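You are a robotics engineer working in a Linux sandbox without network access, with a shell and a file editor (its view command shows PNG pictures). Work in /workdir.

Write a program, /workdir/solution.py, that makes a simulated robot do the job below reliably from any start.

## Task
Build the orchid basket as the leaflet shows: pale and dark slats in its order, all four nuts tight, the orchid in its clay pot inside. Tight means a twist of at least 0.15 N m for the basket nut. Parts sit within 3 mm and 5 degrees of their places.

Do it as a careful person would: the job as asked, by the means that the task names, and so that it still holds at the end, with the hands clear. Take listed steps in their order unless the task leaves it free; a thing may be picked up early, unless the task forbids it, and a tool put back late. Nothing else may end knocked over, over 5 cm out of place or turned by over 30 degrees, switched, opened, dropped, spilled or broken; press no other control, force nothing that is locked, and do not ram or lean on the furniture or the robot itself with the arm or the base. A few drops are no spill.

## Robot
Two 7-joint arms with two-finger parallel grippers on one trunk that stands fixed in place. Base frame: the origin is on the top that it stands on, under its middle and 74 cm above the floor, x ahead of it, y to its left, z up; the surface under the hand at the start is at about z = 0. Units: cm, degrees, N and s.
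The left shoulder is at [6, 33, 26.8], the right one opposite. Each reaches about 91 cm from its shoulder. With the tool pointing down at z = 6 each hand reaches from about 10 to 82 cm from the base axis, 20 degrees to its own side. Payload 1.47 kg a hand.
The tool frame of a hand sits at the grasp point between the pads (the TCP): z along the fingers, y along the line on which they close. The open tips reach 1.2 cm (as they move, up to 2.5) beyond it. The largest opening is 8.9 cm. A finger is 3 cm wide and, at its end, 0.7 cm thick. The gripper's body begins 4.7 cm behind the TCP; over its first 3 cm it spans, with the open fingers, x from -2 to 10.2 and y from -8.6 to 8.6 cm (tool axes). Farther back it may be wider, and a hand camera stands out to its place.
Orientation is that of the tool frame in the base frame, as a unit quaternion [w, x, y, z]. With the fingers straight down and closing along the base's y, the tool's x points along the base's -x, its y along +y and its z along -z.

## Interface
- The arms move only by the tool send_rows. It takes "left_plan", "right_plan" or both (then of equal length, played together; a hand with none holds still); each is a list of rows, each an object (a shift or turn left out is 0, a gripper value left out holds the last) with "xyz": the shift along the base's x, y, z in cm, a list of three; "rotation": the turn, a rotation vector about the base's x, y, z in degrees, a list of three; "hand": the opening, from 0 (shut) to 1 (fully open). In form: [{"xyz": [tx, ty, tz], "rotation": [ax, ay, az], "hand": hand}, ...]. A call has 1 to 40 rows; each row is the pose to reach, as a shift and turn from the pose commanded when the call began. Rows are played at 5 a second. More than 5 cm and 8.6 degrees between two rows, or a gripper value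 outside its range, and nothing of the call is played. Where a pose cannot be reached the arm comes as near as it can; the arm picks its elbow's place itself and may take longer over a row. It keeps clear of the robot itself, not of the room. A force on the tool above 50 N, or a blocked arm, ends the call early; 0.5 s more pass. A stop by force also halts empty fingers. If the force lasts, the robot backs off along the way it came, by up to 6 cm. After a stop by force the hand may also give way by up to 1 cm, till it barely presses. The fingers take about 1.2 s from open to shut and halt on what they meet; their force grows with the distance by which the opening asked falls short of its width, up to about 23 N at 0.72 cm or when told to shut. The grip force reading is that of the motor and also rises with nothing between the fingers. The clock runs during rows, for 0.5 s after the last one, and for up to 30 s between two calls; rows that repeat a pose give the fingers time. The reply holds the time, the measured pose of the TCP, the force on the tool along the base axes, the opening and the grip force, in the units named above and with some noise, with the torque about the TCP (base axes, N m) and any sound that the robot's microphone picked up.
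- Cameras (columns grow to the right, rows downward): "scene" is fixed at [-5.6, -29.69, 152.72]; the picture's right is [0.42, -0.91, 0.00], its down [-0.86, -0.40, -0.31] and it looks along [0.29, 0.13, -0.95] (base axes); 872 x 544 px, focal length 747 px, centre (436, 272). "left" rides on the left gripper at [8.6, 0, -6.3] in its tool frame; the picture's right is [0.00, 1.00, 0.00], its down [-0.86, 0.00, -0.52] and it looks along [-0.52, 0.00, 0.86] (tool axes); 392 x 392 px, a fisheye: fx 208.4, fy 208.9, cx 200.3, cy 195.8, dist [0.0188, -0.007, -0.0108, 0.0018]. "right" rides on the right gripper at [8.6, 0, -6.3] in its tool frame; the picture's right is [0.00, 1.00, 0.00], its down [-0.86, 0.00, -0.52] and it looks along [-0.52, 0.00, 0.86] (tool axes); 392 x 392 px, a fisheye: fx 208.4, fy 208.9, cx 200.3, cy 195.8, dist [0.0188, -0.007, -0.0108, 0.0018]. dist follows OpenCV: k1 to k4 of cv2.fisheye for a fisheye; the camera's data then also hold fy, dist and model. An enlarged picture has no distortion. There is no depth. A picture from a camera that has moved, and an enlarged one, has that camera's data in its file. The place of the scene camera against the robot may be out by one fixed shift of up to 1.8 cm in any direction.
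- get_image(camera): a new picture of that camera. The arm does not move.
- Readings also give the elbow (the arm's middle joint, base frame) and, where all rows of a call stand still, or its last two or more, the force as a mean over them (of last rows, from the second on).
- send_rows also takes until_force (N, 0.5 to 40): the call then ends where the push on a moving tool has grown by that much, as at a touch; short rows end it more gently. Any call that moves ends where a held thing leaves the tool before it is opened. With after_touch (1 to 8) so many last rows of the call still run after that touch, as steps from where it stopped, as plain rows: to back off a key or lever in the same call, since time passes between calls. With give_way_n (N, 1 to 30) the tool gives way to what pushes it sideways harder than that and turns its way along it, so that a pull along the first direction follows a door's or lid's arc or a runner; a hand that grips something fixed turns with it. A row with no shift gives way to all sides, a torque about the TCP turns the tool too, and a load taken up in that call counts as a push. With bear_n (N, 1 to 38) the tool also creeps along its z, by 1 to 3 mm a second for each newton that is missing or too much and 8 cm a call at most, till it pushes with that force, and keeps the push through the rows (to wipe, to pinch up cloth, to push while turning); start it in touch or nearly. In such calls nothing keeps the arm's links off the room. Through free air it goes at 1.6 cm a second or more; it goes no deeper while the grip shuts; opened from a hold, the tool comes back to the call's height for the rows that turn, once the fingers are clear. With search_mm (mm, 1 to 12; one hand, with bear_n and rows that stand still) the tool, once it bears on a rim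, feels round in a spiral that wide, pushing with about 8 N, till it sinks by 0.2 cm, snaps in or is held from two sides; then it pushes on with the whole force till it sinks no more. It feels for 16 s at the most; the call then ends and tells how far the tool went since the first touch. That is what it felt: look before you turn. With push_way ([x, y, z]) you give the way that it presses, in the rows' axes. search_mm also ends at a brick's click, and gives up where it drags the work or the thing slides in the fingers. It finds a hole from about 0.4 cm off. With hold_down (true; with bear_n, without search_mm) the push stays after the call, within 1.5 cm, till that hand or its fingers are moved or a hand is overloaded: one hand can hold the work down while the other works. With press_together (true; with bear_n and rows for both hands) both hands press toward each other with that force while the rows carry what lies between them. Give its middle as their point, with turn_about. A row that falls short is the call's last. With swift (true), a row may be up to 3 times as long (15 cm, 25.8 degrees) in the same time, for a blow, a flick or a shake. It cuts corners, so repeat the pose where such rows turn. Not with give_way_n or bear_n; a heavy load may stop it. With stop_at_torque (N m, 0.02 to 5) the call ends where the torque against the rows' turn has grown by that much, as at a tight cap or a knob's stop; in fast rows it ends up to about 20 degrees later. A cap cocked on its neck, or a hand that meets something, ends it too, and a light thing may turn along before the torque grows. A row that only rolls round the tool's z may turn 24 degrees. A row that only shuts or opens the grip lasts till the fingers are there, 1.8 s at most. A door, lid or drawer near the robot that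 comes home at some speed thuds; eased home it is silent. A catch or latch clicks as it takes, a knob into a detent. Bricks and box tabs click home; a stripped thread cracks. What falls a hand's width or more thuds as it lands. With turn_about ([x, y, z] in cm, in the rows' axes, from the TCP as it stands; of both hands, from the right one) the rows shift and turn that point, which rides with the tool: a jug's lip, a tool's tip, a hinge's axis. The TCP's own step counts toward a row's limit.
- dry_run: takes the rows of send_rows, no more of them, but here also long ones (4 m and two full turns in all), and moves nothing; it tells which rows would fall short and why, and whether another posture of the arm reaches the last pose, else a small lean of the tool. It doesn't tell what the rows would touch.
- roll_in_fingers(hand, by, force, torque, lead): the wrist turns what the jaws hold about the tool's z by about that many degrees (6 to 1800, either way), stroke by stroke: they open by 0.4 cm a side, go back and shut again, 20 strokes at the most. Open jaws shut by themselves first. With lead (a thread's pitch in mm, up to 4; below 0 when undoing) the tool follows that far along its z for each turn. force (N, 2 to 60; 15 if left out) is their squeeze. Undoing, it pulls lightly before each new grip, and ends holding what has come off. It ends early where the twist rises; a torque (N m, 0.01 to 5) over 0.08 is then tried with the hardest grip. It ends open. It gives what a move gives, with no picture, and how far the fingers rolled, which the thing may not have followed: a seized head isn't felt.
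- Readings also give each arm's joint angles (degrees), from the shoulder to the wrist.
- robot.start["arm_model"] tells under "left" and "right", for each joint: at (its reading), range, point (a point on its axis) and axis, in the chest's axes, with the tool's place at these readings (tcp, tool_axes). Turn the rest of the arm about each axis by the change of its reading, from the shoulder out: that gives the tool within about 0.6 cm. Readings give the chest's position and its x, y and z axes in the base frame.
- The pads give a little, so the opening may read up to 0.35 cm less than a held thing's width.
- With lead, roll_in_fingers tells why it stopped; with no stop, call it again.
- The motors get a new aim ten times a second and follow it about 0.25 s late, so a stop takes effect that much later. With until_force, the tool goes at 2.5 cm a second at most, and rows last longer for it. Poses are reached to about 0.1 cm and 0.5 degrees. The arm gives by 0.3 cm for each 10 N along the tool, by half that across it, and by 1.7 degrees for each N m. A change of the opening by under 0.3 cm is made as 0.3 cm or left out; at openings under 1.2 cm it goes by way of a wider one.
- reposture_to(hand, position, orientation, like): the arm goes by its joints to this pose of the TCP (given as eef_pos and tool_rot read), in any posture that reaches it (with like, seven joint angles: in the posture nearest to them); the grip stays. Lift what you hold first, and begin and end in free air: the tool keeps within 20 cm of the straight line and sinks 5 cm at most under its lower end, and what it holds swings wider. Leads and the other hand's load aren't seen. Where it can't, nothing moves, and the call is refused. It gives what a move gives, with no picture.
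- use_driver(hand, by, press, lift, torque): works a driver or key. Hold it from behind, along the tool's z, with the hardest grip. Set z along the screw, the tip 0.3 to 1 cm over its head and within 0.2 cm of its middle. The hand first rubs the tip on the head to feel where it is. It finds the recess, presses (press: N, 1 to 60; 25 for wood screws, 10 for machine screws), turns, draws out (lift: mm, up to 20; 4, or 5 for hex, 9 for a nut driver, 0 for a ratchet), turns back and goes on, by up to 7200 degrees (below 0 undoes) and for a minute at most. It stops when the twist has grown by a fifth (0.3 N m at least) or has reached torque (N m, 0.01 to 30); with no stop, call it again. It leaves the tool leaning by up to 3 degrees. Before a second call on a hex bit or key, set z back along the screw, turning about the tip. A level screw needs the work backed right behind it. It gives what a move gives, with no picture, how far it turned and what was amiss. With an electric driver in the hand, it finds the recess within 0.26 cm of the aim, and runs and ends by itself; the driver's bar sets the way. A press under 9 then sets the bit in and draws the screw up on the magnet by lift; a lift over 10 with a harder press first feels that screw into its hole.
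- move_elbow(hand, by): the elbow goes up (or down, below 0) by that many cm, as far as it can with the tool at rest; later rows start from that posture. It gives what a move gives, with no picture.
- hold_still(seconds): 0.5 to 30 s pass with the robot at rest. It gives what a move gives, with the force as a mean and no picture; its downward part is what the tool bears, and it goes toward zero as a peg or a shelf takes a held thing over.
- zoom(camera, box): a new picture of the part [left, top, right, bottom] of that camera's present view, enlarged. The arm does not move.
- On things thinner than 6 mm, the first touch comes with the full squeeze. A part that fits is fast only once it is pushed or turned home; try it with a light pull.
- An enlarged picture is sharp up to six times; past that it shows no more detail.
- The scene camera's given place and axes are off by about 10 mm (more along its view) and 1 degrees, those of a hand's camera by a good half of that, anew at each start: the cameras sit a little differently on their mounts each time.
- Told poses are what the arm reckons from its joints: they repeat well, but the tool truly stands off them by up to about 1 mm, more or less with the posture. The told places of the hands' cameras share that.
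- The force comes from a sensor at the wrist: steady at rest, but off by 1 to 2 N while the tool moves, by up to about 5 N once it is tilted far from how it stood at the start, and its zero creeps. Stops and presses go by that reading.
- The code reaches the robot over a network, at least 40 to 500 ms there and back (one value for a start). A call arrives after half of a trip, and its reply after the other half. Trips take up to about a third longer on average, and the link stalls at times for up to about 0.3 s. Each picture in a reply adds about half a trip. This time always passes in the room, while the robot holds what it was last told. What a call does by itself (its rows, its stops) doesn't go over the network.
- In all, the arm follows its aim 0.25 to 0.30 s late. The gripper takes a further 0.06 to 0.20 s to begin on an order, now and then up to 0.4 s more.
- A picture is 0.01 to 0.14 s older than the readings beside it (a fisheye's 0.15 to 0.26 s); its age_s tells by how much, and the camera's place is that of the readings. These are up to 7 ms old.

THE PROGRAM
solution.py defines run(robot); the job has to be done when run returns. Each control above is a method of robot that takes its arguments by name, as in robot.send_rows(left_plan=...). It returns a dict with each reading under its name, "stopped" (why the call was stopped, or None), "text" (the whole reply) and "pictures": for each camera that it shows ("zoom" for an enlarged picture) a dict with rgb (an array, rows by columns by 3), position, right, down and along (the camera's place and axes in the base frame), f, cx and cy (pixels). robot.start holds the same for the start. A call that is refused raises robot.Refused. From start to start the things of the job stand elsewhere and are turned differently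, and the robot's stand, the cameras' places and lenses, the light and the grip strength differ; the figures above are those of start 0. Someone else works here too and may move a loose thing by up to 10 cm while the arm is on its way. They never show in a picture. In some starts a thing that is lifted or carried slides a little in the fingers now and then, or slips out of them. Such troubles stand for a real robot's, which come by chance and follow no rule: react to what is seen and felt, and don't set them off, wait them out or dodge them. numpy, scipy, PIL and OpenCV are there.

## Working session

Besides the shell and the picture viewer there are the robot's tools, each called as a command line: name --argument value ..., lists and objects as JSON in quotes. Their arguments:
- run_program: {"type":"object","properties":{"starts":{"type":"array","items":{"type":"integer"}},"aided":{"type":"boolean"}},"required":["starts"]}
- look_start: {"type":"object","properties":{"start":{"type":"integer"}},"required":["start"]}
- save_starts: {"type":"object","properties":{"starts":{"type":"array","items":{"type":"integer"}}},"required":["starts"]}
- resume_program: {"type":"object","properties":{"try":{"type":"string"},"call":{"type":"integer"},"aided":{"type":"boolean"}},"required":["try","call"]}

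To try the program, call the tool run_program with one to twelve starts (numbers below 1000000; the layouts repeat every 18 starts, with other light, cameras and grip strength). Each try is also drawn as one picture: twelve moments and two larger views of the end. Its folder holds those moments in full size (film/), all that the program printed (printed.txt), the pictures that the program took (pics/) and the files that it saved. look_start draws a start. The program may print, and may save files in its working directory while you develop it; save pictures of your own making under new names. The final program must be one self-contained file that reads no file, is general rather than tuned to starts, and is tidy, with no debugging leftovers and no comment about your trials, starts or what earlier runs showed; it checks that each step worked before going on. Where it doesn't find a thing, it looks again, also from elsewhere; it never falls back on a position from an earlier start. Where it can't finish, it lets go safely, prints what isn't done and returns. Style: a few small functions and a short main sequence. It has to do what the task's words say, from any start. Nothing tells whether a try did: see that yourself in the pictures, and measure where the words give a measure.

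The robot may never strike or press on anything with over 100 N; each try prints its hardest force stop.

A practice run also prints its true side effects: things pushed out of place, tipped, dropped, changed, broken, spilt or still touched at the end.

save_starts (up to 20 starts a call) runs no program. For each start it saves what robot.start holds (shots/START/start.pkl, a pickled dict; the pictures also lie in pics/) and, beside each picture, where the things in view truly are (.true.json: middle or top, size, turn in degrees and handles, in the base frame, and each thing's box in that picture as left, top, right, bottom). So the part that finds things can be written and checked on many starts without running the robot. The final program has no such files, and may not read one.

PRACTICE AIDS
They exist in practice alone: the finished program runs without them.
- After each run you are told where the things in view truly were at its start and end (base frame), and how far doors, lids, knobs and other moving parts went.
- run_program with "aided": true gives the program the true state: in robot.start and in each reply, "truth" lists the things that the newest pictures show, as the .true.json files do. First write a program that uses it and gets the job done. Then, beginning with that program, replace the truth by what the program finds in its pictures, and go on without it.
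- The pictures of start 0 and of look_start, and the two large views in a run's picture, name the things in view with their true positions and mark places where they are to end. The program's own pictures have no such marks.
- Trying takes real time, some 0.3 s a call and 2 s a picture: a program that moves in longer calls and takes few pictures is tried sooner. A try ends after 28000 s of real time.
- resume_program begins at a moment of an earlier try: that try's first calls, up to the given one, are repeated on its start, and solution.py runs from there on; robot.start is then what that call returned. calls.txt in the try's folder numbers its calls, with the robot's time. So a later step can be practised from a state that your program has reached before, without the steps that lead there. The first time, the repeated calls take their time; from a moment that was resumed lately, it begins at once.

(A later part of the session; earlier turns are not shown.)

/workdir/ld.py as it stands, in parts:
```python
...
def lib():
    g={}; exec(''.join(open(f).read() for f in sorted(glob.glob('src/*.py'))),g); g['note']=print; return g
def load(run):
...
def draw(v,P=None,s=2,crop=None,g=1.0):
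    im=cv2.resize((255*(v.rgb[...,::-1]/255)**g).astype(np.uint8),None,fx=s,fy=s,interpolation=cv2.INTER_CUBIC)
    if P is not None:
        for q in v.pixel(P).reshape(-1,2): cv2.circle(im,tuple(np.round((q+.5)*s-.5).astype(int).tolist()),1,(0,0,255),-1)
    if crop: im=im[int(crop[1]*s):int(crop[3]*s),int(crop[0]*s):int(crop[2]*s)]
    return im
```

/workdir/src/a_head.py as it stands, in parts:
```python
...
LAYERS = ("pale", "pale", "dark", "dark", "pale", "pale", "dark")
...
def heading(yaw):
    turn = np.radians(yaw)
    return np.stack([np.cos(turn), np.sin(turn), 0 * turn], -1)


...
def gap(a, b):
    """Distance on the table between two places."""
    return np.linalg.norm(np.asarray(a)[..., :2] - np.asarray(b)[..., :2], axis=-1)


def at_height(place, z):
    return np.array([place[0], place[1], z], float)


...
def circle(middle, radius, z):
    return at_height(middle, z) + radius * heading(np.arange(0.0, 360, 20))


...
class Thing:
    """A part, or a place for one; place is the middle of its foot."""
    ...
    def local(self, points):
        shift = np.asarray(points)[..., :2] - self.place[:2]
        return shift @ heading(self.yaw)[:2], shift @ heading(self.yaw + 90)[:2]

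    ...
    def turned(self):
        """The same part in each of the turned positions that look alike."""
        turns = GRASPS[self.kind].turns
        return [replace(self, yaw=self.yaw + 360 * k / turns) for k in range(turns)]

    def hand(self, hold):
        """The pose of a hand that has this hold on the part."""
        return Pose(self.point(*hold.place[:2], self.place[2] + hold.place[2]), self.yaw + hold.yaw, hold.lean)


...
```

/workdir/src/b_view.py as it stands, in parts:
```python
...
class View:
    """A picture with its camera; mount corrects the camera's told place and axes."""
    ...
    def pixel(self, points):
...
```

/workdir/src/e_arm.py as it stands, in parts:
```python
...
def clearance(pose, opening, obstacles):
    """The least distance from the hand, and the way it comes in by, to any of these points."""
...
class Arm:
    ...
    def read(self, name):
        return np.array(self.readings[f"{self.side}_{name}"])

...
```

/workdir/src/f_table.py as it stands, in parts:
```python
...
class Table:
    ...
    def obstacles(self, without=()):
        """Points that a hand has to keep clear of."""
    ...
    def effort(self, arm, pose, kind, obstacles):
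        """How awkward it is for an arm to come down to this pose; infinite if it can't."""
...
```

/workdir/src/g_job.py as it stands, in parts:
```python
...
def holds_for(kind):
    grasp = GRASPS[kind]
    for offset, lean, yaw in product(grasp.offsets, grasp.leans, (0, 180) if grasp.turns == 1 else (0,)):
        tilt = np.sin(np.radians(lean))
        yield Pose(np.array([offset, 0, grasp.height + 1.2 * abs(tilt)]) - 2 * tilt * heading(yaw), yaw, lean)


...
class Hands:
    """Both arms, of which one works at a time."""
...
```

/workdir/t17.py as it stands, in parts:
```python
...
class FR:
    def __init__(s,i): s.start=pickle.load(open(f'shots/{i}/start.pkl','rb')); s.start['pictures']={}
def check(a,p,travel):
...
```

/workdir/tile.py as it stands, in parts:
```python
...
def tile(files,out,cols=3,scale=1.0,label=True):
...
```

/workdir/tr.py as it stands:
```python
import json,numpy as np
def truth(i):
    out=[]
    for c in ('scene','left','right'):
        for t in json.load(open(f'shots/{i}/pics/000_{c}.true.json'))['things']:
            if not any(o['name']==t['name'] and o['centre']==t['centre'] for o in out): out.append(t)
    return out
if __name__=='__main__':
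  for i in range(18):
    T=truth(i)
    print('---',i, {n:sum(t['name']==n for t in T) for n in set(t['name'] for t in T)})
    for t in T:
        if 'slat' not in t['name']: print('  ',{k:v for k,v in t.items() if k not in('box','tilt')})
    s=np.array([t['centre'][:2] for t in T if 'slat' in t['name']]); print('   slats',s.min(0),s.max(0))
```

View /workdir/v.png

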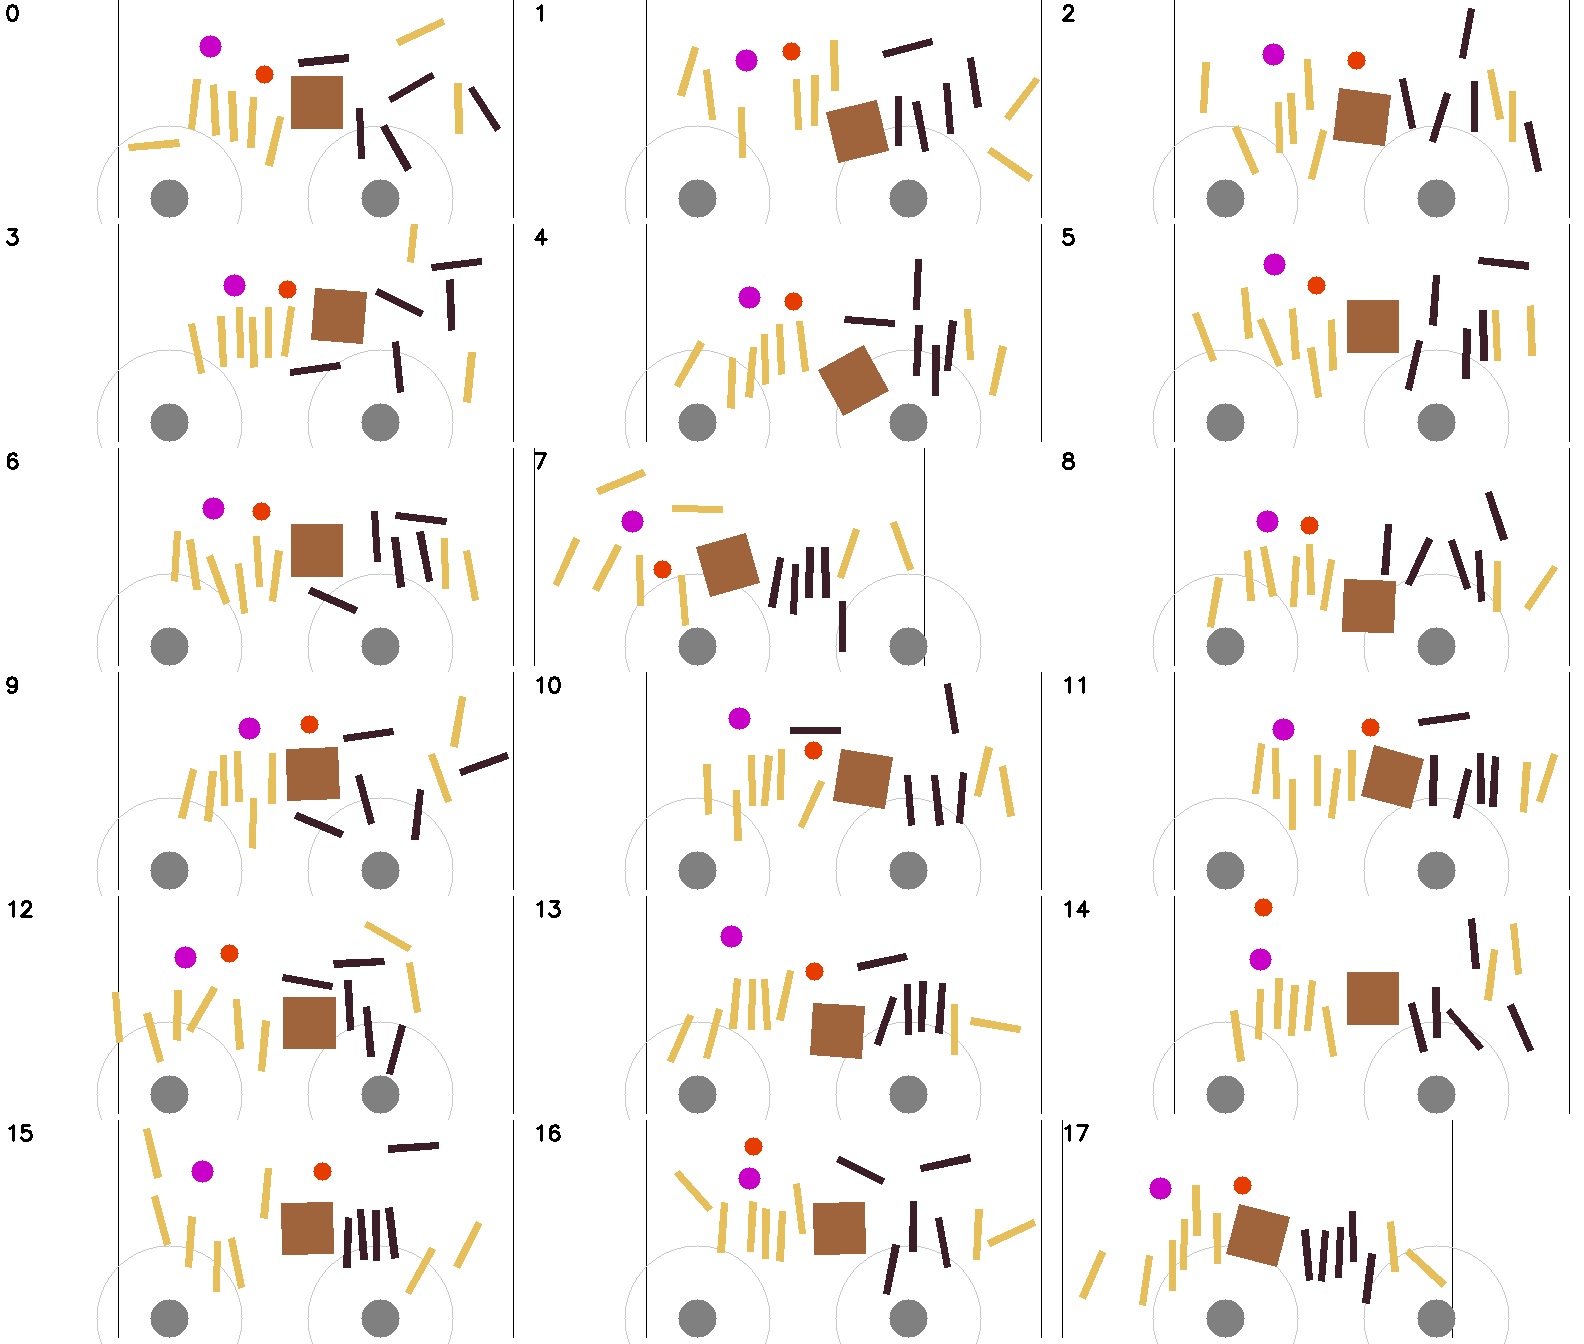

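```bash
cd /workdir && ls runs | tr '\n' ' '; grep -h "sides" runs/*start12/notes.txt runs/*start12/printed.txt 2>/dev/null | head -3; cat > t19.py <<'E'
import sys; sys.argv=sys.argv[:1]
exec(open('t17.py').read())
def setup(i):
    h=Hands(FR(i)); T=h.table; W=truth(i); T.sides=[-38,84] if i in(7,17) else [-74.5,49]; h.arms[0].wall=T.sides[1]-1
    for t in W:
        c=np.array(t['centre']); n=t['name']
        if 'floor' in n: T.basket=Thing('basket',at_height(c,0),t['yaw'])
        elif n=='orchid': T.things.append(Thing('orchid',at_height(c-1.5*heading(t['yaw']+180),.5),t['yaw']+180))
        elif 'pot' in n: T.things.append(Thing('pot',at_height(c,0)))
        else: T.things.append(Thing(n.split()[0],at_height(c,0),t['yaw']))
    return h
if __name__=='__main__':
  for i,P in((15,(29.6,-22.7)),(16,(40.3,1.2))):
    h=setup(i); T=h.table; s=min(T.things,key=lambda t:gap(t.place,P)); print(i,T.basket,s,T.basket.local(s.place))
    for stack in(2.9,5.3,7.7,10.1):
        T.stack=stack
        for alone in(0,1):
            ob=T.obstacles([s]+([t for t in T.things if t.kind in LAYERS] if alone else []))
            r=[(round(float(clearance(t.hand(o),3.3,ob)),2),float(round(o.place[0],1)),o.lean,[round(float(T.effort(a,t.hand(o),'pale',ob)),1) for a in h.arms]) for t in s.turned() for o in holds_for('pale')]
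            print(stack,alone,sorted(r,key=lambda x:-x[0])[:4])
E
python3 t19.py
```

```text
002_start1 003_start0 004_start12 005_start0 006_start5 007_start5 008_start0 008_start4 008_start7 009_start5 010_start5 011_start5 012_start5 013_start5 014_start0 014_start4 014_start5 014_start7 015_start4 016_start5 017_start5 018_start5 019_start5 020_start18 020_start22 020_start25 020_start26 15 Thing(kind='basket', place=array([ 34.2, -10. ,   0. ]), yaw=-89.0, score=1.0) Thing(kind='dark', place=array([ 29.6, -22.7,   0. ]), yaw=-2.0, score=1.0) (np.float64(12.617784658874664), np.float64(-4.820944959472902))
2.9 0 [(1.13, -5.9, 12.0, [inf, inf]), (1.13, 5.9, -12.0, [inf, inf]), (0.71, -3.5, 22.0, [inf, inf]), (0.71, 3.5, -22.0, [inf, inf])]
2.9 1 [(1.13, -5.9, 12.0, [inf, inf]), (1.13, 5.9, -12.0, [inf, inf]), (0.99, 3.2, -12.0, [inf, 1.1]), (0.99, -3.2, 12.0, [inf, inf])]
5.3 0 [(1.15, -5.9, 12.0, [inf, inf]), (1.15, 5.9, -12.0, [inf, inf]), (0.26, -5.5, 0.0, [15.5, inf]), (0.26, 5.5, 0.0, [inf, inf])]
5.3 1 [(1.38, -5.9, 12.0, [inf, inf]), (1.38, 5.9, -12.0, [inf, inf]), (0.26, -5.5, 0.0, [15.5, inf]), (0.26, 5.5, 0.0, [inf, inf])]
7.7 0 [(0.44, -5.9, 12.0, [inf, inf]), (0.44, 5.9, -12.0, [inf, inf]), (0.05, -3.5, 22.0, [inf, inf]), (0.05, 3.5, -22.0, [inf, inf])]
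7.7 1 [(0.44, -5.9, 12.0, [inf, inf]), (0.44, 5.9, -12.0, [inf, inf]), (0.05, -3.5, 22.0, [inf, inf]), (0.05, 3.5, -22.0, [inf, inf])]
10.1 0 [(0.94, -5.9, 12.0, [inf, inf]), (0.94, 5.9, -12.0, [inf, inf]), (-0.06, -6.2, 22.0, [inf, inf]), (-0.06, 6.2, -22.0, [inf, inf])]
10.1 1 [(0.94, -5.9, 12.0, [inf, inf]), (0.94, 5.9, -12.0, [inf, inf]), (-0.06, -6.2, 22.0, [inf, inf]), (-0.06, 6.2, -22.0, [inf, inf])]
16 Thing(kind='basket', place=array([ 34. , -11.4,   0. ]), yaw=1.0, score=1.0) Thing(kind='pale', place=array([40.3,  1.2,  0. ]), yaw=7.0, score=1.0) (np.float64(6.5189408005950344), np.float64(12.488130798415645))
2.9 0 [(0.34, -3.5, 22.0, [2.6, 2.6]), (0.34, 3.5, -22.0, [3.7, 4.0]), (0.22, -5.9, 12.0, [2.9, 2.8]), (0.22, 5.9, -12.0, [3.9, 4.2])]
2.9 1 [(0.34, -3.5, 22.0, [2.6, 2.6]), (0.34, 3.5, -22.0, [3.7, 4.0]), (0.22, -5.9, 12.0, [2.9, 2.8]), (0.22, 5.9, -12.0, [3.9, 4.2])]
5.3 0 [(0.16, -6.6, 35.0, [inf, inf]), (0.14, 2.8, 0.0, [3.3, 3.3]), (0.14, 5.1, 12.0, [3.3, 3.4]), (0.14, -2.8, 0.0, [4.5, 4.9])]
5.3 1 [(0.16, -6.6, 35.0, [inf, inf]), (0.14, 2.8, 0.0, [3.3, 3.3]), (0.14, 5.1, 12.0, [3.3, 3.4]), (0.14, -2.8, 0.0, [4.5, 4.9])]
7.7 0 [(0.16, -6.6, 35.0, [inf, inf]), (0.06, -3.9, 35.0, [inf, inf]), (-0.05, 3.2, -12.0, [inf, inf]), (-0.05, 5.5, 0.0, [inf, inf])]
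7.7 1 [(0.16, -6.6, 35.0, [inf, inf]), (0.06, -3.9, 35.0, [inf, inf]), (-0.05, 3.2, -12.0, [inf, inf]), (-0.05, 5.5, 0.0, [inf, inf])]
10.1 0 [(0.16, -6.6, 35.0, [inf, inf]), (0.06, -3.9, 35.0, [inf, inf]), (-0.05, 3.2, -12.0, [inf, inf]), (-0.05, 5.5, 0.0, [inf, inf])]
10.1 1 [(0.16, -6.6, 35.0, [inf, inf]), (0.06, -3.9, 35.0, [inf, inf]), (-0.05, 3.2, -12.0, [inf, inf]), (-0.05, 5.5, 0.0, [inf, inf])]
```

```bash
cd /workdir && cut -c1-220 runs/015_start4/notes.txt | head -70; echo; cut -c1-330 runs/020_start22/notes.txt | tail -40
```

```text
   2 #1 STOP 1 reposture_to stopped (left hand): the arm was blocked (forearm on something outside); the commanded pose is now the measured one
   2 #1 rep left [31. 33. 34.] 2.1s like [  0. -45.   0. 135.  -0.  89.   0.] got [ 43. -30. -16. 126.  -6.  84. -96.] el [-0.61 41.2  54.59] err [  5.43 -12.7   -0.26] stopped (left hand): the arm was blocked (forearm o
   9 #4 rep left [24. 12. 25.] 1.8s like [ 20. -44.  23. 147.  16.  75. -77.] got [ 22. -44.  22. 147.  15.  75. -76.] el [-10.31  37.39  51.29] err [-0.04  0.    0.01] None
  15 #5 rep left [ 40. -10.  25.] 5.2s like [ 52.  14.  -0.  95.  -0.  70. 132.] got [ 50.  14.   2.  95.  -0.  70. 132.] el [13.8  23.5  53.89] err [-0.01  0.03  0.  ] None
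  18 #6 rep left [31. 33. 34.] 3.8s like [  0. -45.   0. 135.  -0.  89.   0.] got [  0. -45.   0. 136.  -0.  89.   0.] el [-11.11  33.01  51.21] err [-0.08  0.   -0.01] None
  21 #8 -40 0 25 every row is in reach
  21 #9 -40 0 14 right hand would fall short: row 15, 16, 17 (row 15: the arm would meet the robot's body; short by 1.0 cm and 0.0 degrees; no clear posture reaches the last pose from here; it does with the tool turned b
  21 #10 -40 0 8.70 right hand would fall short: row 13, 14, 15, 16, 17 (row 13: joint 2, 4 at its end (1 is at the shoulder); short by 1.0 cm and 0.0 degrees; no clear posture reaches the last pose from here; it does wi
  21 #11 -40 0 2.70 right hand would fall short: row 10, 11, 12, 13, 14, 15, 16, 17 (row 10: joint 4 at its end (1 is at the shoulder); short by 1.0 cm and 0.0 degrees; no clear posture reaches the last pose from here; i
  25 #13 -40 90 25 right hand would fall short: row 13, 14, 15, 16, 17 (row 13: the arm would meet the robot's body; short by 0.6 cm and 0.0 degrees; no clear posture reaches the last pose from here)
  25 #14 -40 90 14 right hand would fall short: row 12, 13, 14, 15, 16, 17 (row 12: the arm would meet the robot's body; short by 0.4 cm and 0.0 degrees; no clear posture reaches the last pose from here)
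  25 #15 -40 90 8.70 right hand would fall short: row 12, 13, 14, 15, 16, 17 (row 12: the arm would meet the robot's body; short by 0.9 cm and 0.0 degrees; no clear posture reaches the last pose from here)
  25 #16 -40 90 2.70 right hand would fall short: row 9, 10, 11, 12, 13, 14, 15, 16, 17 (row 9: the arm would meet the robot's body; short by 0.9 cm and 0.0 degrees; no clear posture reaches the last pose from here)
  32 #19 -40 -90 25 right hand would fall short: row 14, 15, 16, 17 (row 14: the arm would meet the robot's body; short by 1.0 cm and 0.0 degrees; no clear posture reaches the last pose from here)
  32 #20 -40 -90 14 right hand would fall short: row 12, 13, 14, 15, 16, 17 (row 12: the arm would meet the robot's body; short by 0.5 cm and 0.0 degrees; no clear posture reaches the last pose from here)
  32 #21 -40 -90 8.70 right hand would fall short: row 12, 13, 14, 15, 16, 17 (row 12: the arm would meet the robot's body; short by 1.0 cm and 0.0 degrees; no clear posture reaches the last pose from here)
  32 #22 -40 -90 2.70 right hand would fall short: row 10, 11, 12, 13, 14, 15, 16, 17 (row 10: joint 4 at its end (1 is at the shoulder); short by 1.0 cm and 0.0 degrees; no clear posture reaches the last pose from here)
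  40 #25 left -190 left hand would fall short: row 4, 5, 6, 7 (row 4: the arm would meet the other arm; short by 4.4 cm and 0.0 degrees; no clear posture reaches the last pose from here; it does with the tool turned by [
  40 #26 left -160 left hand would fall short: row 3, 4, 5, 6, 7 (row 3: the arm would meet the other arm; short by 1.7 cm and 0.0 degrees; no clear posture reaches the last pose from here)
  40 #27 left -120 left hand would fall short: row 4, 5, 6, 7 (row 4: the arm would meet the other arm; short by 2.1 cm and 0.0 degrees; no clear posture reaches the last pose from here; it does with the tool turned by [
  40 #28 left -70 left hand would fall short: row 4, 5, 6, 7 (row 4: the arm would meet the other arm; short by 6.3 cm and 0.0 degrees; no clear posture reaches the last pose from here; it does with the tool turned by [6
  40 #29 left -20 left hand would fall short: row 4, 5, 6, 7 (row 4: the arm would meet the other arm; short by 1.0 cm and 0.0 degrees; no clear posture reaches the last pose from here; it does with the tool turned by [-
  40 #30 left 20 left hand would fall short: row 5, 6, 7 (row 5: the arm would meet the other arm; short by 3.4 cm and 0.0 degrees; no clear posture reaches the last pose from here; it does with the tool turned by [-5.0,
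  40 #31 left 60 left hand would fall short: row 4, 5, 6, 7 (row 4: the arm would meet the other arm; short by 2.1 cm and 0.0 degrees; no clear posture reaches the last pose from here; it does with the tool turned by [7.
  48 #34 left -190 left hand would fall short: row 4, 5, 6, 7 (row 4: the arm would meet the other arm; short by 5.0 cm and 0.0 degrees; no clear posture reaches the last pose from here; it does with the tool turned by [
  48 #35 left -160 left hand would fall short: row 3, 4, 5, 6, 7 (row 3: the arm would meet the other arm; short by 3.5 cm and 0.0 degrees; no clear posture reaches the last pose from here)
  48 #36 left -120 left hand would fall short: row 3, 4, 5, 6, 7 (row 3: the arm would meet the other arm; short by 2.4 cm and 0.0 degrees; no clear posture reaches the last pose from here; it does with the tool turned b
  48 #37 left -70 left hand would fall short: row 3, 4, 5, 6, 7 (row 3: the arm would meet the other arm; short by 2.0 cm and 0.0 degrees; no clear posture reaches the last pose from here; it does with the tool turned by
  48 #38 left -20 left hand would fall short: row 4, 5, 6, 7 (row 4: the arm would meet the other arm; short by 4.9 cm and 0.0 degrees; no clear posture reaches the last pose from here; it does with the tool turned by [-
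  48 #39 left 20 left hand would fall short: row 4, 5, 6, 7 (row 4: the arm would meet the other arm; short by 2.4 cm and 0.0 degrees; no clear posture reaches the last pose from here; it does with the tool turned by [-2
  48 #40 left 60 left hand would fall short: row 4, 5, 6, 7 (row 4: the arm would meet the other arm; short by 2.3 cm and 0.0 degrees; no clear posture reaches the last pose from here; it does with the tool turned by [-4

 327 #124    pick pale right [ 22.06 -60.85   2.7 ] yaw -11.65 tw 48.37 hold 0.00 0.00 cost 14.85 w 2.00 True
 333 #129    basket [ 18.93 -15.8 ] 0.52 [ 18.94 -15.78] 118.97 0.79
 340 #133    aim [ 0.03 -0.1   2.8 ] 0.83 [ 0.06 -0.06  2.83] -0.34 -0.11 1.00 rod [-0.01 -0.01] 0.80
 349 #137    low 8.72 seat 4.53
 353 #140    laid 0.97
 353 #140 layer 0 90
 386 #153    pick pale right [ 32.37 -51.92   2.95] yaw 3.48 tw 39.14 hold -1.08 -12.00 cost 22.25 w 2.00 True
 390 #157    basket [ 18.93 -15.88] 0.54 [ 18.95 -15.82] 119.02 0.85
 397 #161    aim [-1.19 -0.08  3.28] 0.82 [-1.17 -0.06  3.26] -0.33 -8.90 1.00 rod [0.   0.06] 0.95
 405 #164    low 8.70 seat 4.96
 408 #167    laid 0.97
 408 #167 layer 1 -90
 441 #181    pick pale left [21.69 16.26  2.7 ] yaw -4.73 tw 42.13 hold 0.00 0.00 cost 16.77 w 2.00 True
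 446 #185    basket [ 19.05 -15.67] 0.51 [ 19.04 -15.6 ] 118.86 0.95
 446 #185 REFUSED left [ 17.06 -12.01  25.  ] -151.14 0.00 it found no way there; nothing moved
 449 #188    basket [ 19.04 -15.6 ] 0.52 [ 19.04 -15.6 ] 118.83 0.99
 449 #188 REFUSED left [ 17.06 -12.01  25.  ] -151.17 0.00 it found no way there; nothing moved
 451 #191    basket [ 19.04 -15.6 ] 0.51 [ 19.02 -15.57] 118.84 0.97
 451 #191 REFUSED left [ 17.04 -11.98  25.  ] -151.16 0.00 it found no way there; nothing moved
 454 #194    basket [ 19.02 -15.57] 0.50 [ 19.01 -15.59] 118.84 0.97
 454 #194 REFUSED left [ 17.04 -12.    25.  ] -151.16 0.00 it found no way there; nothing moved
 456 #195    put down [21.69 16.26  0.  ] -4.73
 510 #214    pick pale right [27.25  6.98  2.7 ] yaw 2.59 tw -59.41 hold -1.50 0.00 cost 16.29 w 2.00 True
 513 #218    basket [ 18.91 -15.89] 0.43 [ 18.86 -15.8 ] 119.00 0.82
 521 #222    aim [-1.49  0.04  2.78] 0.85 [-1.45  0.07  2.77] -0.29 -0.07 1.00 rod [0.03 0.01] 0.95
 533 #228    low 8.65 seat 5.67
 537 #231    laid 1.00
 537 #231 layer 1 90
 539 #233    basket follows [ 24.23 -12.11   0.  ] 0
 567 #242    pick pale right [32.45  0.44  2.7 ] yaw -172.76 tw 135.59 hold -2.80 0.00 cost 13.61 w 2.00 True
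 572 #245    basket [ 24.23 -12.11] -0.00 [ 24.24 -12.12] 120.03 0.31
 574 #248    basket [ 24.23 -12.11] -0.00 [ 24.07 -11.99] 120.19 0.56
 582 #252    aim [-2.56  0.05  2.84] 0.85 [-2.55  0.07  2.8 ] -0.41 0.04 1.00 rod [-0.1  -0.23] 0.60
 588 #255    low 14.02 seat 5.70
 591 #259    basket [ 23.98 -12.19] -0.00 [ 24.15 -12.36] 119.90 0.47
 593 #262    basket [ 23.98 -12.19] -0.00 [ 24.05 -12.25] 120.25 0.45
 596 #265    basket [ 23.98 -12.19] -0.00 [ 23.95 -12.07] 119.70 0.46
 598 #268    basket [ 23.98 -12.19] -0.00 [ 24.15 -12.05] 119.56 0.49
 598 #268 Not done: the basket's rods are not to be seen
 598 #268    put down [29.67  0.09  0.  ] -172.76
```

```bash
cd /workdir && cut -c1-200 runs/020_start26/notes.txt | tail -150 | grep -v "basket \[" ; head -c 1500 runs/020_start26/calls.txt
```

```text
 679 #320    aim [0.13 0.08 3.02] 0.79 [0.21 0.09 3.08] 0.10 -0.25 1.00 rod [-0.01 -0.07] 0.90
 688 #326    low 14.12 seat 8.38
 698 #334    aim [0.17 0.1  3.09] 0.84 [0.2  0.12 3.09] 0.02 -0.13 1.00 rod [ 0.06 -0.04] 0.95
 703 #337    low 14.14 seat 8.39
 713 #345    aim [0.17 0.12 3.06] 0.77 [0.21 0.13 3.1 ] -0.09 -0.03 0.97 rod [ 0.04 -0.05] 0.95
 720 #348    low 8.73 seat 8.40
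 724 #351    laid 1.00
 724 #351 layer 3 90
 750 #362    pick dark right [ 31.68 -40.19   2.7 ] yaw 18.00 tw 33.63 hold 0.00 0.00 cost 15.23 w 1.98 True
 761 #370    aim [0.19 0.08 3.04] 0.82 [0.22 0.09 3.01] -0.01 -0.16 1.00 rod [0.01 0.01] 0.80
 770 #374    low 8.67 seat 8.31
 773 #377    laid 1.00
 773 #377 layer 4 -90
 802 #390    pick pale left [30.22  6.51  2.7 ] yaw -3.56 tw 44.00 hold 0.00 0.00 cost 13.99 w 1.98 True
 811 #397    aim [ 0.14 -0.05  2.86] 0.77 [ 0.15 -0.03  2.84] 0.52 0.20 1.00 rod [ 0.04 -0.07] 0.75
 820 #401    low 9.20 seat 9.34
 823 #404    laid 1.00
 823 #404 layer 4 90
 845 #414    pick pale left [19.96 20.73  2.7 ] yaw 11.75 tw 53.05 hold -2.80 0.00 cost 17.48 w 3.33 True
 870 #425    pick pale left [33.26 25.95  2.95] yaw 3.52 tw 18.01 hold 5.08 12.00 cost 29.03 w 1.98 False
 870 #425    put down [20.    4.79  0.  ] 0.00
 921 #444    pick pale right [19.84  4.69  2.7 ] yaw -0.33 tw -70.19 hold 0.00 0.00 cost 11.26 w 1.98 True
 931 #451    aim [0.22 0.02 3.27] 0.79 [0.26 0.04 3.34] -0.01 -0.17 1.00 rod [0.06 0.01] 0.90
 936 #454    low 14.40 seat 9.84
 946 #462    aim [0.29 0.02 3.28] 0.82 [0.31 0.04 3.31] -0.02 -0.41 1.00 rod [ 0.07 -0.02] 1.00
 953 #466    low 14.40 seat 9.81
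 963 #474    aim [0.2  0.02 3.26] 0.79 [0.23 0.05 3.32] -0.11 0.60 1.00 rod [ 0.07 -0.03] 0.80
 970 #477    low 9.57 seat 9.82
 973 #480    laid 1.00
 973 #480 layer 5 -90
1004 #494    pick pale left [24.23 21.67  2.7 ] yaw 11.81 tw 43.67 hold 1.50 0.00 cost 15.29 w 1.98 True
1016 #502    aim [1.62 0.01 2.81] 0.94 [1.63 0.05 2.78] 0.23 0.06 1.00 rod [ 0.07 -0.03] 0.90
1023 #505    low 10.30 seat 10.48
1026 #508    laid 1.00
1026 #508 layer 5 90
1047 #516 STOP 516 send_rows stopped in row 13 (left hand): the arm was blocked (forearm on something outside); the commanded pose is now the measured one [20.33, 36.35, 4.13] [19.17, -54.27, 34.0]
1048 #517 STOP 517 send_rows stopped in row 2 (left hand): the arm was blocked (forearm on something outside); the commanded pose is now the measured one [20.11, 36.41, 4.56] [19.18, -54.28, 33.98]
1049 #518 STOP 518 send_rows stopped in row 2 (left hand): the arm was blocked (forearm on something outside); the commanded pose is now the measured one [19.92, 36.48, 4.63] [19.18, -54.27, 33.99]
1050 #519 STOP 519 send_rows stopped in row 2 (left hand): the arm was blocked (forearm on something outside); the commanded pose is now the measured one [19.78, 36.48, 4.78] [19.18, -54.28, 33.98]
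1050 #519    pick pale left [20.1  36.36  2.95] yaw -10.69 tw -24.13 hold 0.42 -12.00 cost 27.68 w 3.33 False
1051 #520 STOP 520 send_rows stopped in row 2 (left hand): the arm was blocked (forearm on something outside); the commanded pose is now the measured one [19.55, 36.59, 4.96] [19.18, -54.28, 33.98]
1052 #521 STOP 521 send_rows stopped in row 2 (left hand): the arm was blocked (forearm on something outside); the commanded pose is now the measured one [19.36, 36.61, 5.13] [19.18, -54.28, 33.97]
1053 #522 STOP 522 send_rows stopped in row 2 (left hand): the arm was blocked (forearm on something outside); the commanded pose is now the measured one [19.16, 36.69, 5.17] [19.18, -54.28, 33.99]
1071 #529 STOP 529 send_rows stopped in row 1 (left hand): the arm was blocked (forearm on something outside); the commanded pose is now the measured one [24.85, 35.48, 8.98] [19.19, -54.33, 34.04]
1073 #530 STOP 530 send_rows stopped in row 4 (left hand): the arm was blocked; the commanded pose is now the measured one [24.88, 35.54, 13.98] [19.19, -54.33, 34.04]
1074 #531 STOP 531 send_rows stopped in row 2 (left hand): the arm was blocked (forearm on something outside); the commanded pose is now the measured one [24.73, 35.59, 14.69] [19.19, -54.32, 34.03]
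1075 #532 STOP 532 send_rows stopped in row 2 (left hand): the arm was blocked; the commanded pose is now the measured one [24.68, 35.66, 15.11] [19.19, -54.33, 34.02]
1075 #532    pick pale left [25.17 35.39  2.7 ] yaw -10.75 tw -17.90 hold 5.50 0.00 cost 28.34 w 3.33 False
1076 #533 STOP 533 send_rows stopped in row 2 (left hand): the arm was blocked (forearm on something outside); the commanded pose is now the measured one [24.46, 35.7, 15.51] [19.19, -54.32, 34.03]
1077 #534 STOP 534 send_rows stopped in row 2 (left hand): the arm was blocked (forearm on something outside); the commanded pose is now the measured one [24.32, 35.72, 15.98] [19.19, -54.32, 34.04]
1079 #535 STOP 535 send_rows stopped in row 2 (left hand): the arm was blocked (forearm on something outside); the commanded pose is now the measured one [24.21, 35.72, 16.65] [19.19, -54.33, 34.04]
1104 #545    pick pale left [20.4  36.27  3.15] yaw -10.31 tw -23.16 hold 0.75 -22.00 cost 30.28 w 2.05 False
1104 #545    put down [20.    4.79  0.  ] 0.00
1154 #566 STOP 566 send_rows stopped in row 4 (right hand): the held thing left the tool; the commanded pose is now the measured one [31.03, 32.94, 33.99] [20.09, 4.68, 17.36]
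1155 #567    pick pale right [20.13  4.7   2.7 ] yaw 0.11 tw -69.36 hold 0.00 0.00 cost 11.78 w 0.00 True
1250 #606    pick pale right [20.47  5.23  2.7 ] yaw 12.95 tw -56.34 hold 0.00 0.00 cost 13.07 w 1.98 True
1259 #613    aim [0.1  0.1  2.77] 0.87 [0.17 0.12 2.87] -0.06 -0.39 0.83 rod [ 0.   -0.02] 0.85
1268 #618    low 10.33 seat 10.57
1271 #621    laid 1.00
1271 #621 layer 6 -90
1297 #632    pick dark right [ 28.01 -46.62   2.7 ] yaw 2.92 tw 34.66 hold 0.00 0.00 cost 14.75 w 1.98 True
1308 #640    aim [0.35 0.02 3.  ] 0.73 [0.28 0.05 2.83] -0.13 0.16 0.83 rod [-0.03 -0.01] 0.85
1314 #643    low 11.58 seat 11.73
1317 #646    laid 1.00
1317 #646 layer 6 90
1346 #658    pick dark left [27.38 30.25  2.7 ] yaw 3.95 tw 11.25 hold -2.80 0.00 cost 15.25 w 1.98 True
1357 #666    aim [-2.79 -0.01  2.85] 0.76 [-2.79  0.01  2.88] 0.50 2.40 0.90 rod [ 0.05 -0.01] 0.75
1363 #669    low 11.55 seat 11.78
1369 #674 REFUSED left [12.71 -8.71 25.  ] -92.65 2.40 it found no way there; nothing moved
1369 #675    laid 1.00
1369 #675 layer nut (-6.0, -6.0)
1404 #693    pick nut right [32.53 -8.83  3.  ] yaw 0.00 tw -42.35 hold 0.00 0.00 cost 10.81 w 2.50 True
1413 #700    aim [0.33 0.12 3.36] 0.90 [0.2  0.14 3.2 ] -0.00 1.08 0.96 rod [ 0.09 -0.  ] 0.95
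1417 #702    nut foot 11.19 [ 0.7 -0.5  0.3]
1423 #703 STOP 703 send_rows stopped in row 10 (right hand): it sank and bears again, or is held from two sides; the commanded pose is now the measured one [30.99, 32.96, 33.96] [24.16, -18.32, 13.63]
1423 #703    searched 10.43 [ 1.5 -0.1  0.8]
1608 #710 STOP 710 roll_in_fingers the twist at the wrist rose to the torque asked for [30.99, 32.96, 33.96] [24.15, -18.28, 12.93]
1608 #710    rolled 2180.00 the twist at the wrist rose to the torque asked for yaw -43.17 [ 24.15 -18.28  12.93] 3.78
1612 #715    nut seen 0.70
1612 #715 layer nut (-6.0, 6.0)
1637 #725    pick nut right [ 43.5  -11.52   3.  ] yaw 30.00 tw 0.18 hold 0.00 0.00 cost 14.56 w 2.50 True
1647 #733    aim [0.32 0.08 3.35] 0.90 [0.22 0.1  3.19] -0.00 1.27 0.93 rod [0.09 0.11] 0.85
1653 #736    nut foot 11.14 [ 0.7 -0.8 -0.1]
1660 #737 STOP 737 send_rows stopped in row 10 (right hand): it sank and bears again, or is held from two sides; the commanded pose is now the measured one [31.0, 32.95, 33.96] [12.22, -17.71, 13.55]
1660 #737    searched 10.36 [0.9 0.1 0.3]
1861 #744 STOP 744 roll_in_fingers the twist at the wrist rose to the torque asked for [30.99, 32.96, 33.96] [11.51, -17.53, 13.29]
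1861 #744    rolled 2245.00 the twist at the wrist rose to the torque asked for yaw 81.45 [ 11.51 -17.53  13.29] 3.78
1865 #748    nut seen 0.45
1865 #748 layer nut (6.0, -6.0)
1895 #761    pick nut right [44.34 -4.84  3.  ] yaw 30.00 tw -6.32 hold 0.00 0.00 cost 13.97 w 2.50 True
1907 #769    aim [0.09 0.07 3.18] 0.97 [0.15 0.1  3.17] -0.00 1.64 0.89 rod [0.11 0.04] 0.80
1914 #773    nut foot 11.14 [ 0.4 -0.5  0.2]
1919 #774 STOP 774 send_rows stopped in row 10 (right hand): it sank and bears again, or is held from two sides; the commanded pose is now the measured one [30.99, 32.96, 33.96] [24.57, -6.73, 13.52]
1919 #774    searched 10.35 [ 1.3 -0.1  0.4]
2104 #781 STOP 781 roll_in_fingers the twist at the wrist rose to the torque asked for [30.99, 32.96, 33.96] [24.58, -6.52, 12.72]
2104 #781    rolled 2180.00 the twist at the wrist rose to the torque asked for yaw -42.66 [24.58 -6.52 12.72] 3.78
2110 #786    nut seen 1.00
2110 #786 layer nut (6.0, 6.0)
2134 #796    pick nut right [ 48.82 -26.69   3.  ] yaw 60.00 tw 51.61 hold 0.00 0.00 cost 14.28 w 2.50 True
2146 #804    aim [0.18 0.05 3.2 ] 0.93 [0.17 0.09 3.13] -0.00 0.39 0.96 rod [0.06 0.13] 0.85
2150 #806    nut foot 11.21 [ 1.2 -1.6  0.2]
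2154 #807 STOP 807 send_rows stopped in row 10 (right hand): it sank and bears again, or is held from two sides; the commanded pose is now the measured one [30.99, 32.96, 33.96] [12.58, -5.56, 13.51]
2154 #807    searched 10.38 [ 1.6 -0.3  0.6]
2334 #814 STOP 814 roll_in_fingers the twist at the wrist rose to the torque asked for [30.99, 32.96, 33.96] [12.47, -5.61, 12.74]
2334 #814    rolled 2170.00 the twist at the wrist rose to the torque asked for yaw -34.97 [12.47 -5.61 12.74] 3.71
2339 #819    nut seen 0.90
2356 #828    cane 0.30 [45.34 18.48 19.1 ]
2367 #834    pick orchid left [45.36 18.18 18.  ] yaw 95.00 tw 115.62 hold -0.30 0.00 cost 19.86 w 1.12 True
2381 #842    orchid seated [ 0.01 -0.06  3.46]
2396 #851    orchid seated [-0.03  0.02  3.42]
2410 #859    orchid seated [-0.01  0.02  3.64]
2425 #868    orchid seated [-0.03 -0.01  3.33]
2426 #869    put down [45.34 18.48  0.5 ] 95.00
2502 #901    not there
2509 #903    not there
2515 #905    not there
2521 #907    not there
2528 #909    not there
2532 #911    not there
2538 #913    not there
2544 #915    not there
2550 #917    not there
2558 #919    not there
2568 #921    not there
2568 #921 Not done: no orchid part could be picked up
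2568 #921    put down [45.34 18.48  0.5 ] 95.00
1 9.6 s reposture_to
2 13.8 s reposture_to
3 15.7 s reposture_to
4 20.3 s reposture_to
5 20.5 s get_image
6 26.6 s reposture_to
7 26.9 s get_image
8 32.0 s reposture_to
9 32.2 s get_image
10 38.4 s reposture_to
11 38.6 s get_image
12 43.5 s reposture_to
13 45.2 s reposture_to
14 47.6 s reposture_to
15 47.8 s get_image
16 53.8 s reposture_to
17 54.1 s get_image
18 60.2 s reposture_to
19 60.4 s get_image
20 65.4 s reposture_to
21 65.6 s get_image
22 70.8 s reposture_to
23 71.0 s get_image
24 76.3 s reposture_to
25 76.6 s get_image
26 81.6 s reposture_to
27 81.8 s get_image
28 87.0 s reposture_to
29 87.2 s get_image
30 93.7 s reposture_to
31 95.5 s send_rows
32 98.4 s reposture_to
33 102.8 s send_rows
34 103.0 s get_image
35 104.5 s send_rows
36 107.3 s reposture_to
37 108.9 s send_rows
38 109.1 s get_image
39 114.6 s send_rows
40 114.8 s get_image
41 119.1 s send_rows
42 119.3 s get_image
43 121.6 s send_rows
44 124.3 s reposture_to
45 128.7 s send_rows
46 129.0 s get_image
47 141.8 s send_rows
48 144.4 s reposture_to
49 146.2 s send_rows
50 148.9 s reposture_to
51 153.5 s send_rows
52 153.7 s get_image
53 155.2 s send_rows
54 158.0 s reposture_to
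55 159.8 s send_rows
56 160.0 s get_image
57 165.5 s send_rows
58 165.7 s get_image
59 169.8 s send_rows
60 170.0 s get_image
61 172.1 s send_rows
62 174.8 s reposture_to
63 179.4 s send_rows
64 179.6 s get_image
65 192.3 s send_rows
66 195.0 s reposture_to
67 196.5 s reposture_to
68 198.4 s reposture_to
69 198.6 s get_image
70 199.5 
```

```bash
cd /workdir && python3 tile.py 2>&1 | head -5; cat tile.py; python3 - <<'E'
import cv2,numpy as np
ims=[cv2.resize(cv2.imread(f'shots/{i}/pics/000_scene.png'),None,fx=.75,fy=.75) for i in (7,12,17,15)]
h=min(i.shape[0] for i in ims); w=min(i.shape[1] for i in ims); ims=[i[:h,:w] for i in ims]
cv2.imwrite('v.png',np.vstack([np.hstack(ims[:2]),np.hstack(ims[2:])]))
E
```

```text
Traceback (most recent call last):
  File "/workdir/tile.py", line 16, in <module>
    tile(sys.argv[3:],'v/t.png',int(sys.argv[1]),float(sys.argv[2]))
                                    ~~~~~~~~^^^
IndexError: list index out of range
import sys,cv2,numpy as np
def tile(files,out,cols=3,scale=1.0,label=True):
    ims=[]
    for f in files:
        im=cv2.imread(f) if isinstance(f,str) else f
        if scale!=1: im=cv2.resize(im,None,fx=scale,fy=scale,interpolation=cv2.INTER_CUBIC if scale>1 else cv2.INTER_AREA)
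        im=im.copy()
        if label and isinstance(f,str): cv2.putText(im,f.split('/')[-1][:-4],(3,12),0,0.4,(0,0,255),1)
        ims.append(im)
    h=max(i.shape[0] for i in ims); w=max(i.shape[1] for i in ims)
    rows=(len(ims)+cols-1)//cols
    M=np.zeros((rows*h,cols*w,3),np.uint8)
    for k,i in enumerate(ims): M[k//cols*h:k//cols*h+i.shape[0],k%cols*w:k%cols*w+i.shape[1]]=i
    cv2.imwrite(out,M)
if __name__=='__main__':
    tile(sys.argv[3:],'v/t.png',int(sys.argv[1]),float(sys.argv[2]))
```

View /workdir/v.png

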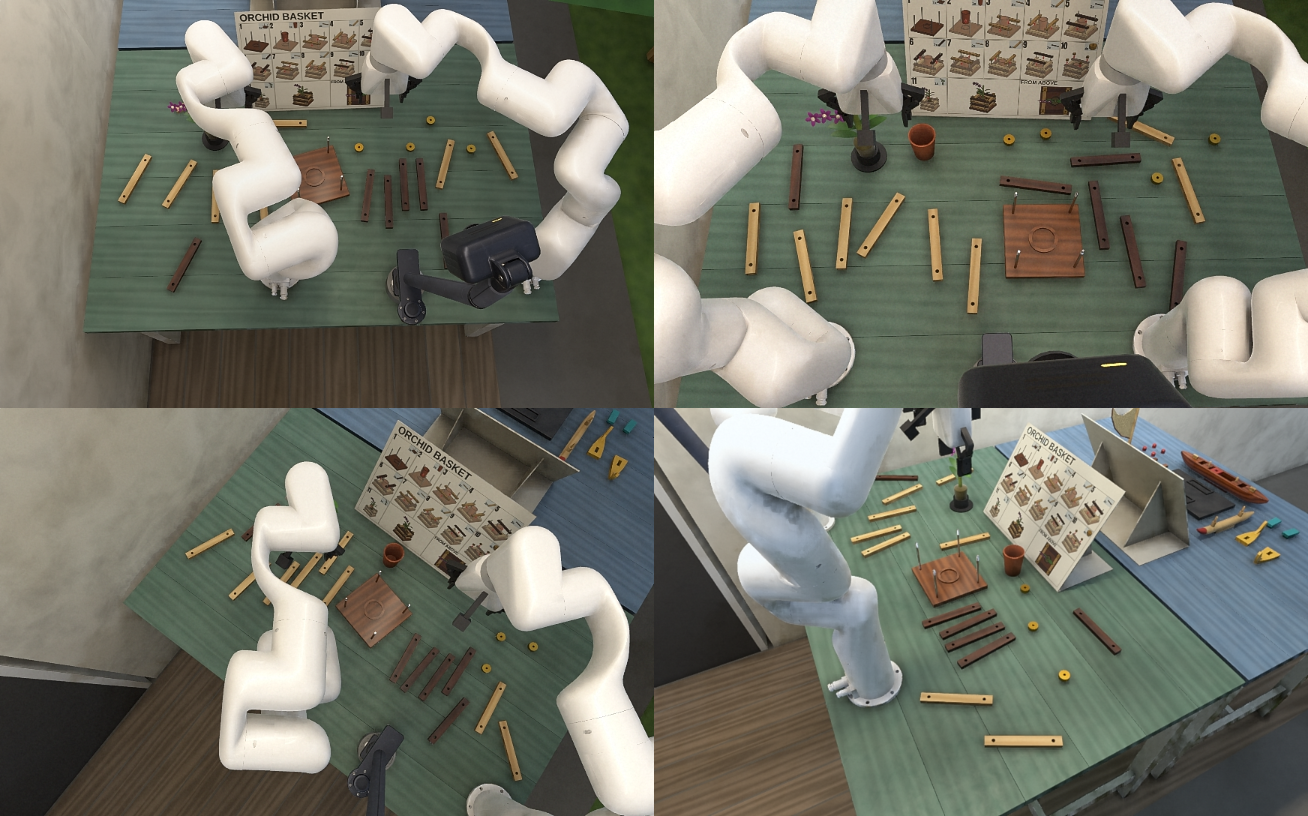

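```bash
cd /workdir && cat > t20.py <<'E'
from ld import *
import pickle
g=lib(); globals().update(g)
ims=[]
for i in (0,7,12,17,1,2,3,5,9,14,16,4):
    v=View(pickle.load(open(f'shots/{i}/start.pkl','rb'))['pictures']['scene'],np.zeros(6))
    P=np.r_[circle((0,0),5,0),[(x,0,0) for x in range(0,21,2)],[(0,0,z) for z in range(0,60,5)]]
    q=v.pixel(np.array([4,0,8.])); c=np.clip(q,110,np.array(v.rgb.shape[1::-1])-110)
    im=draw(v,P,s=1.7,crop=(c[0]-110,c[1]-110,c[0]+110,c[1]+110),g=.7); cv2.putText(im,str(i)+' '+str(v.eye.round()),(4,14),0,.45,(0,255,255),1); ims.append(im)
from tile import tile
tile(ims,'v.png',4)
E
python3 t20.py
```

```text
(no output)
```

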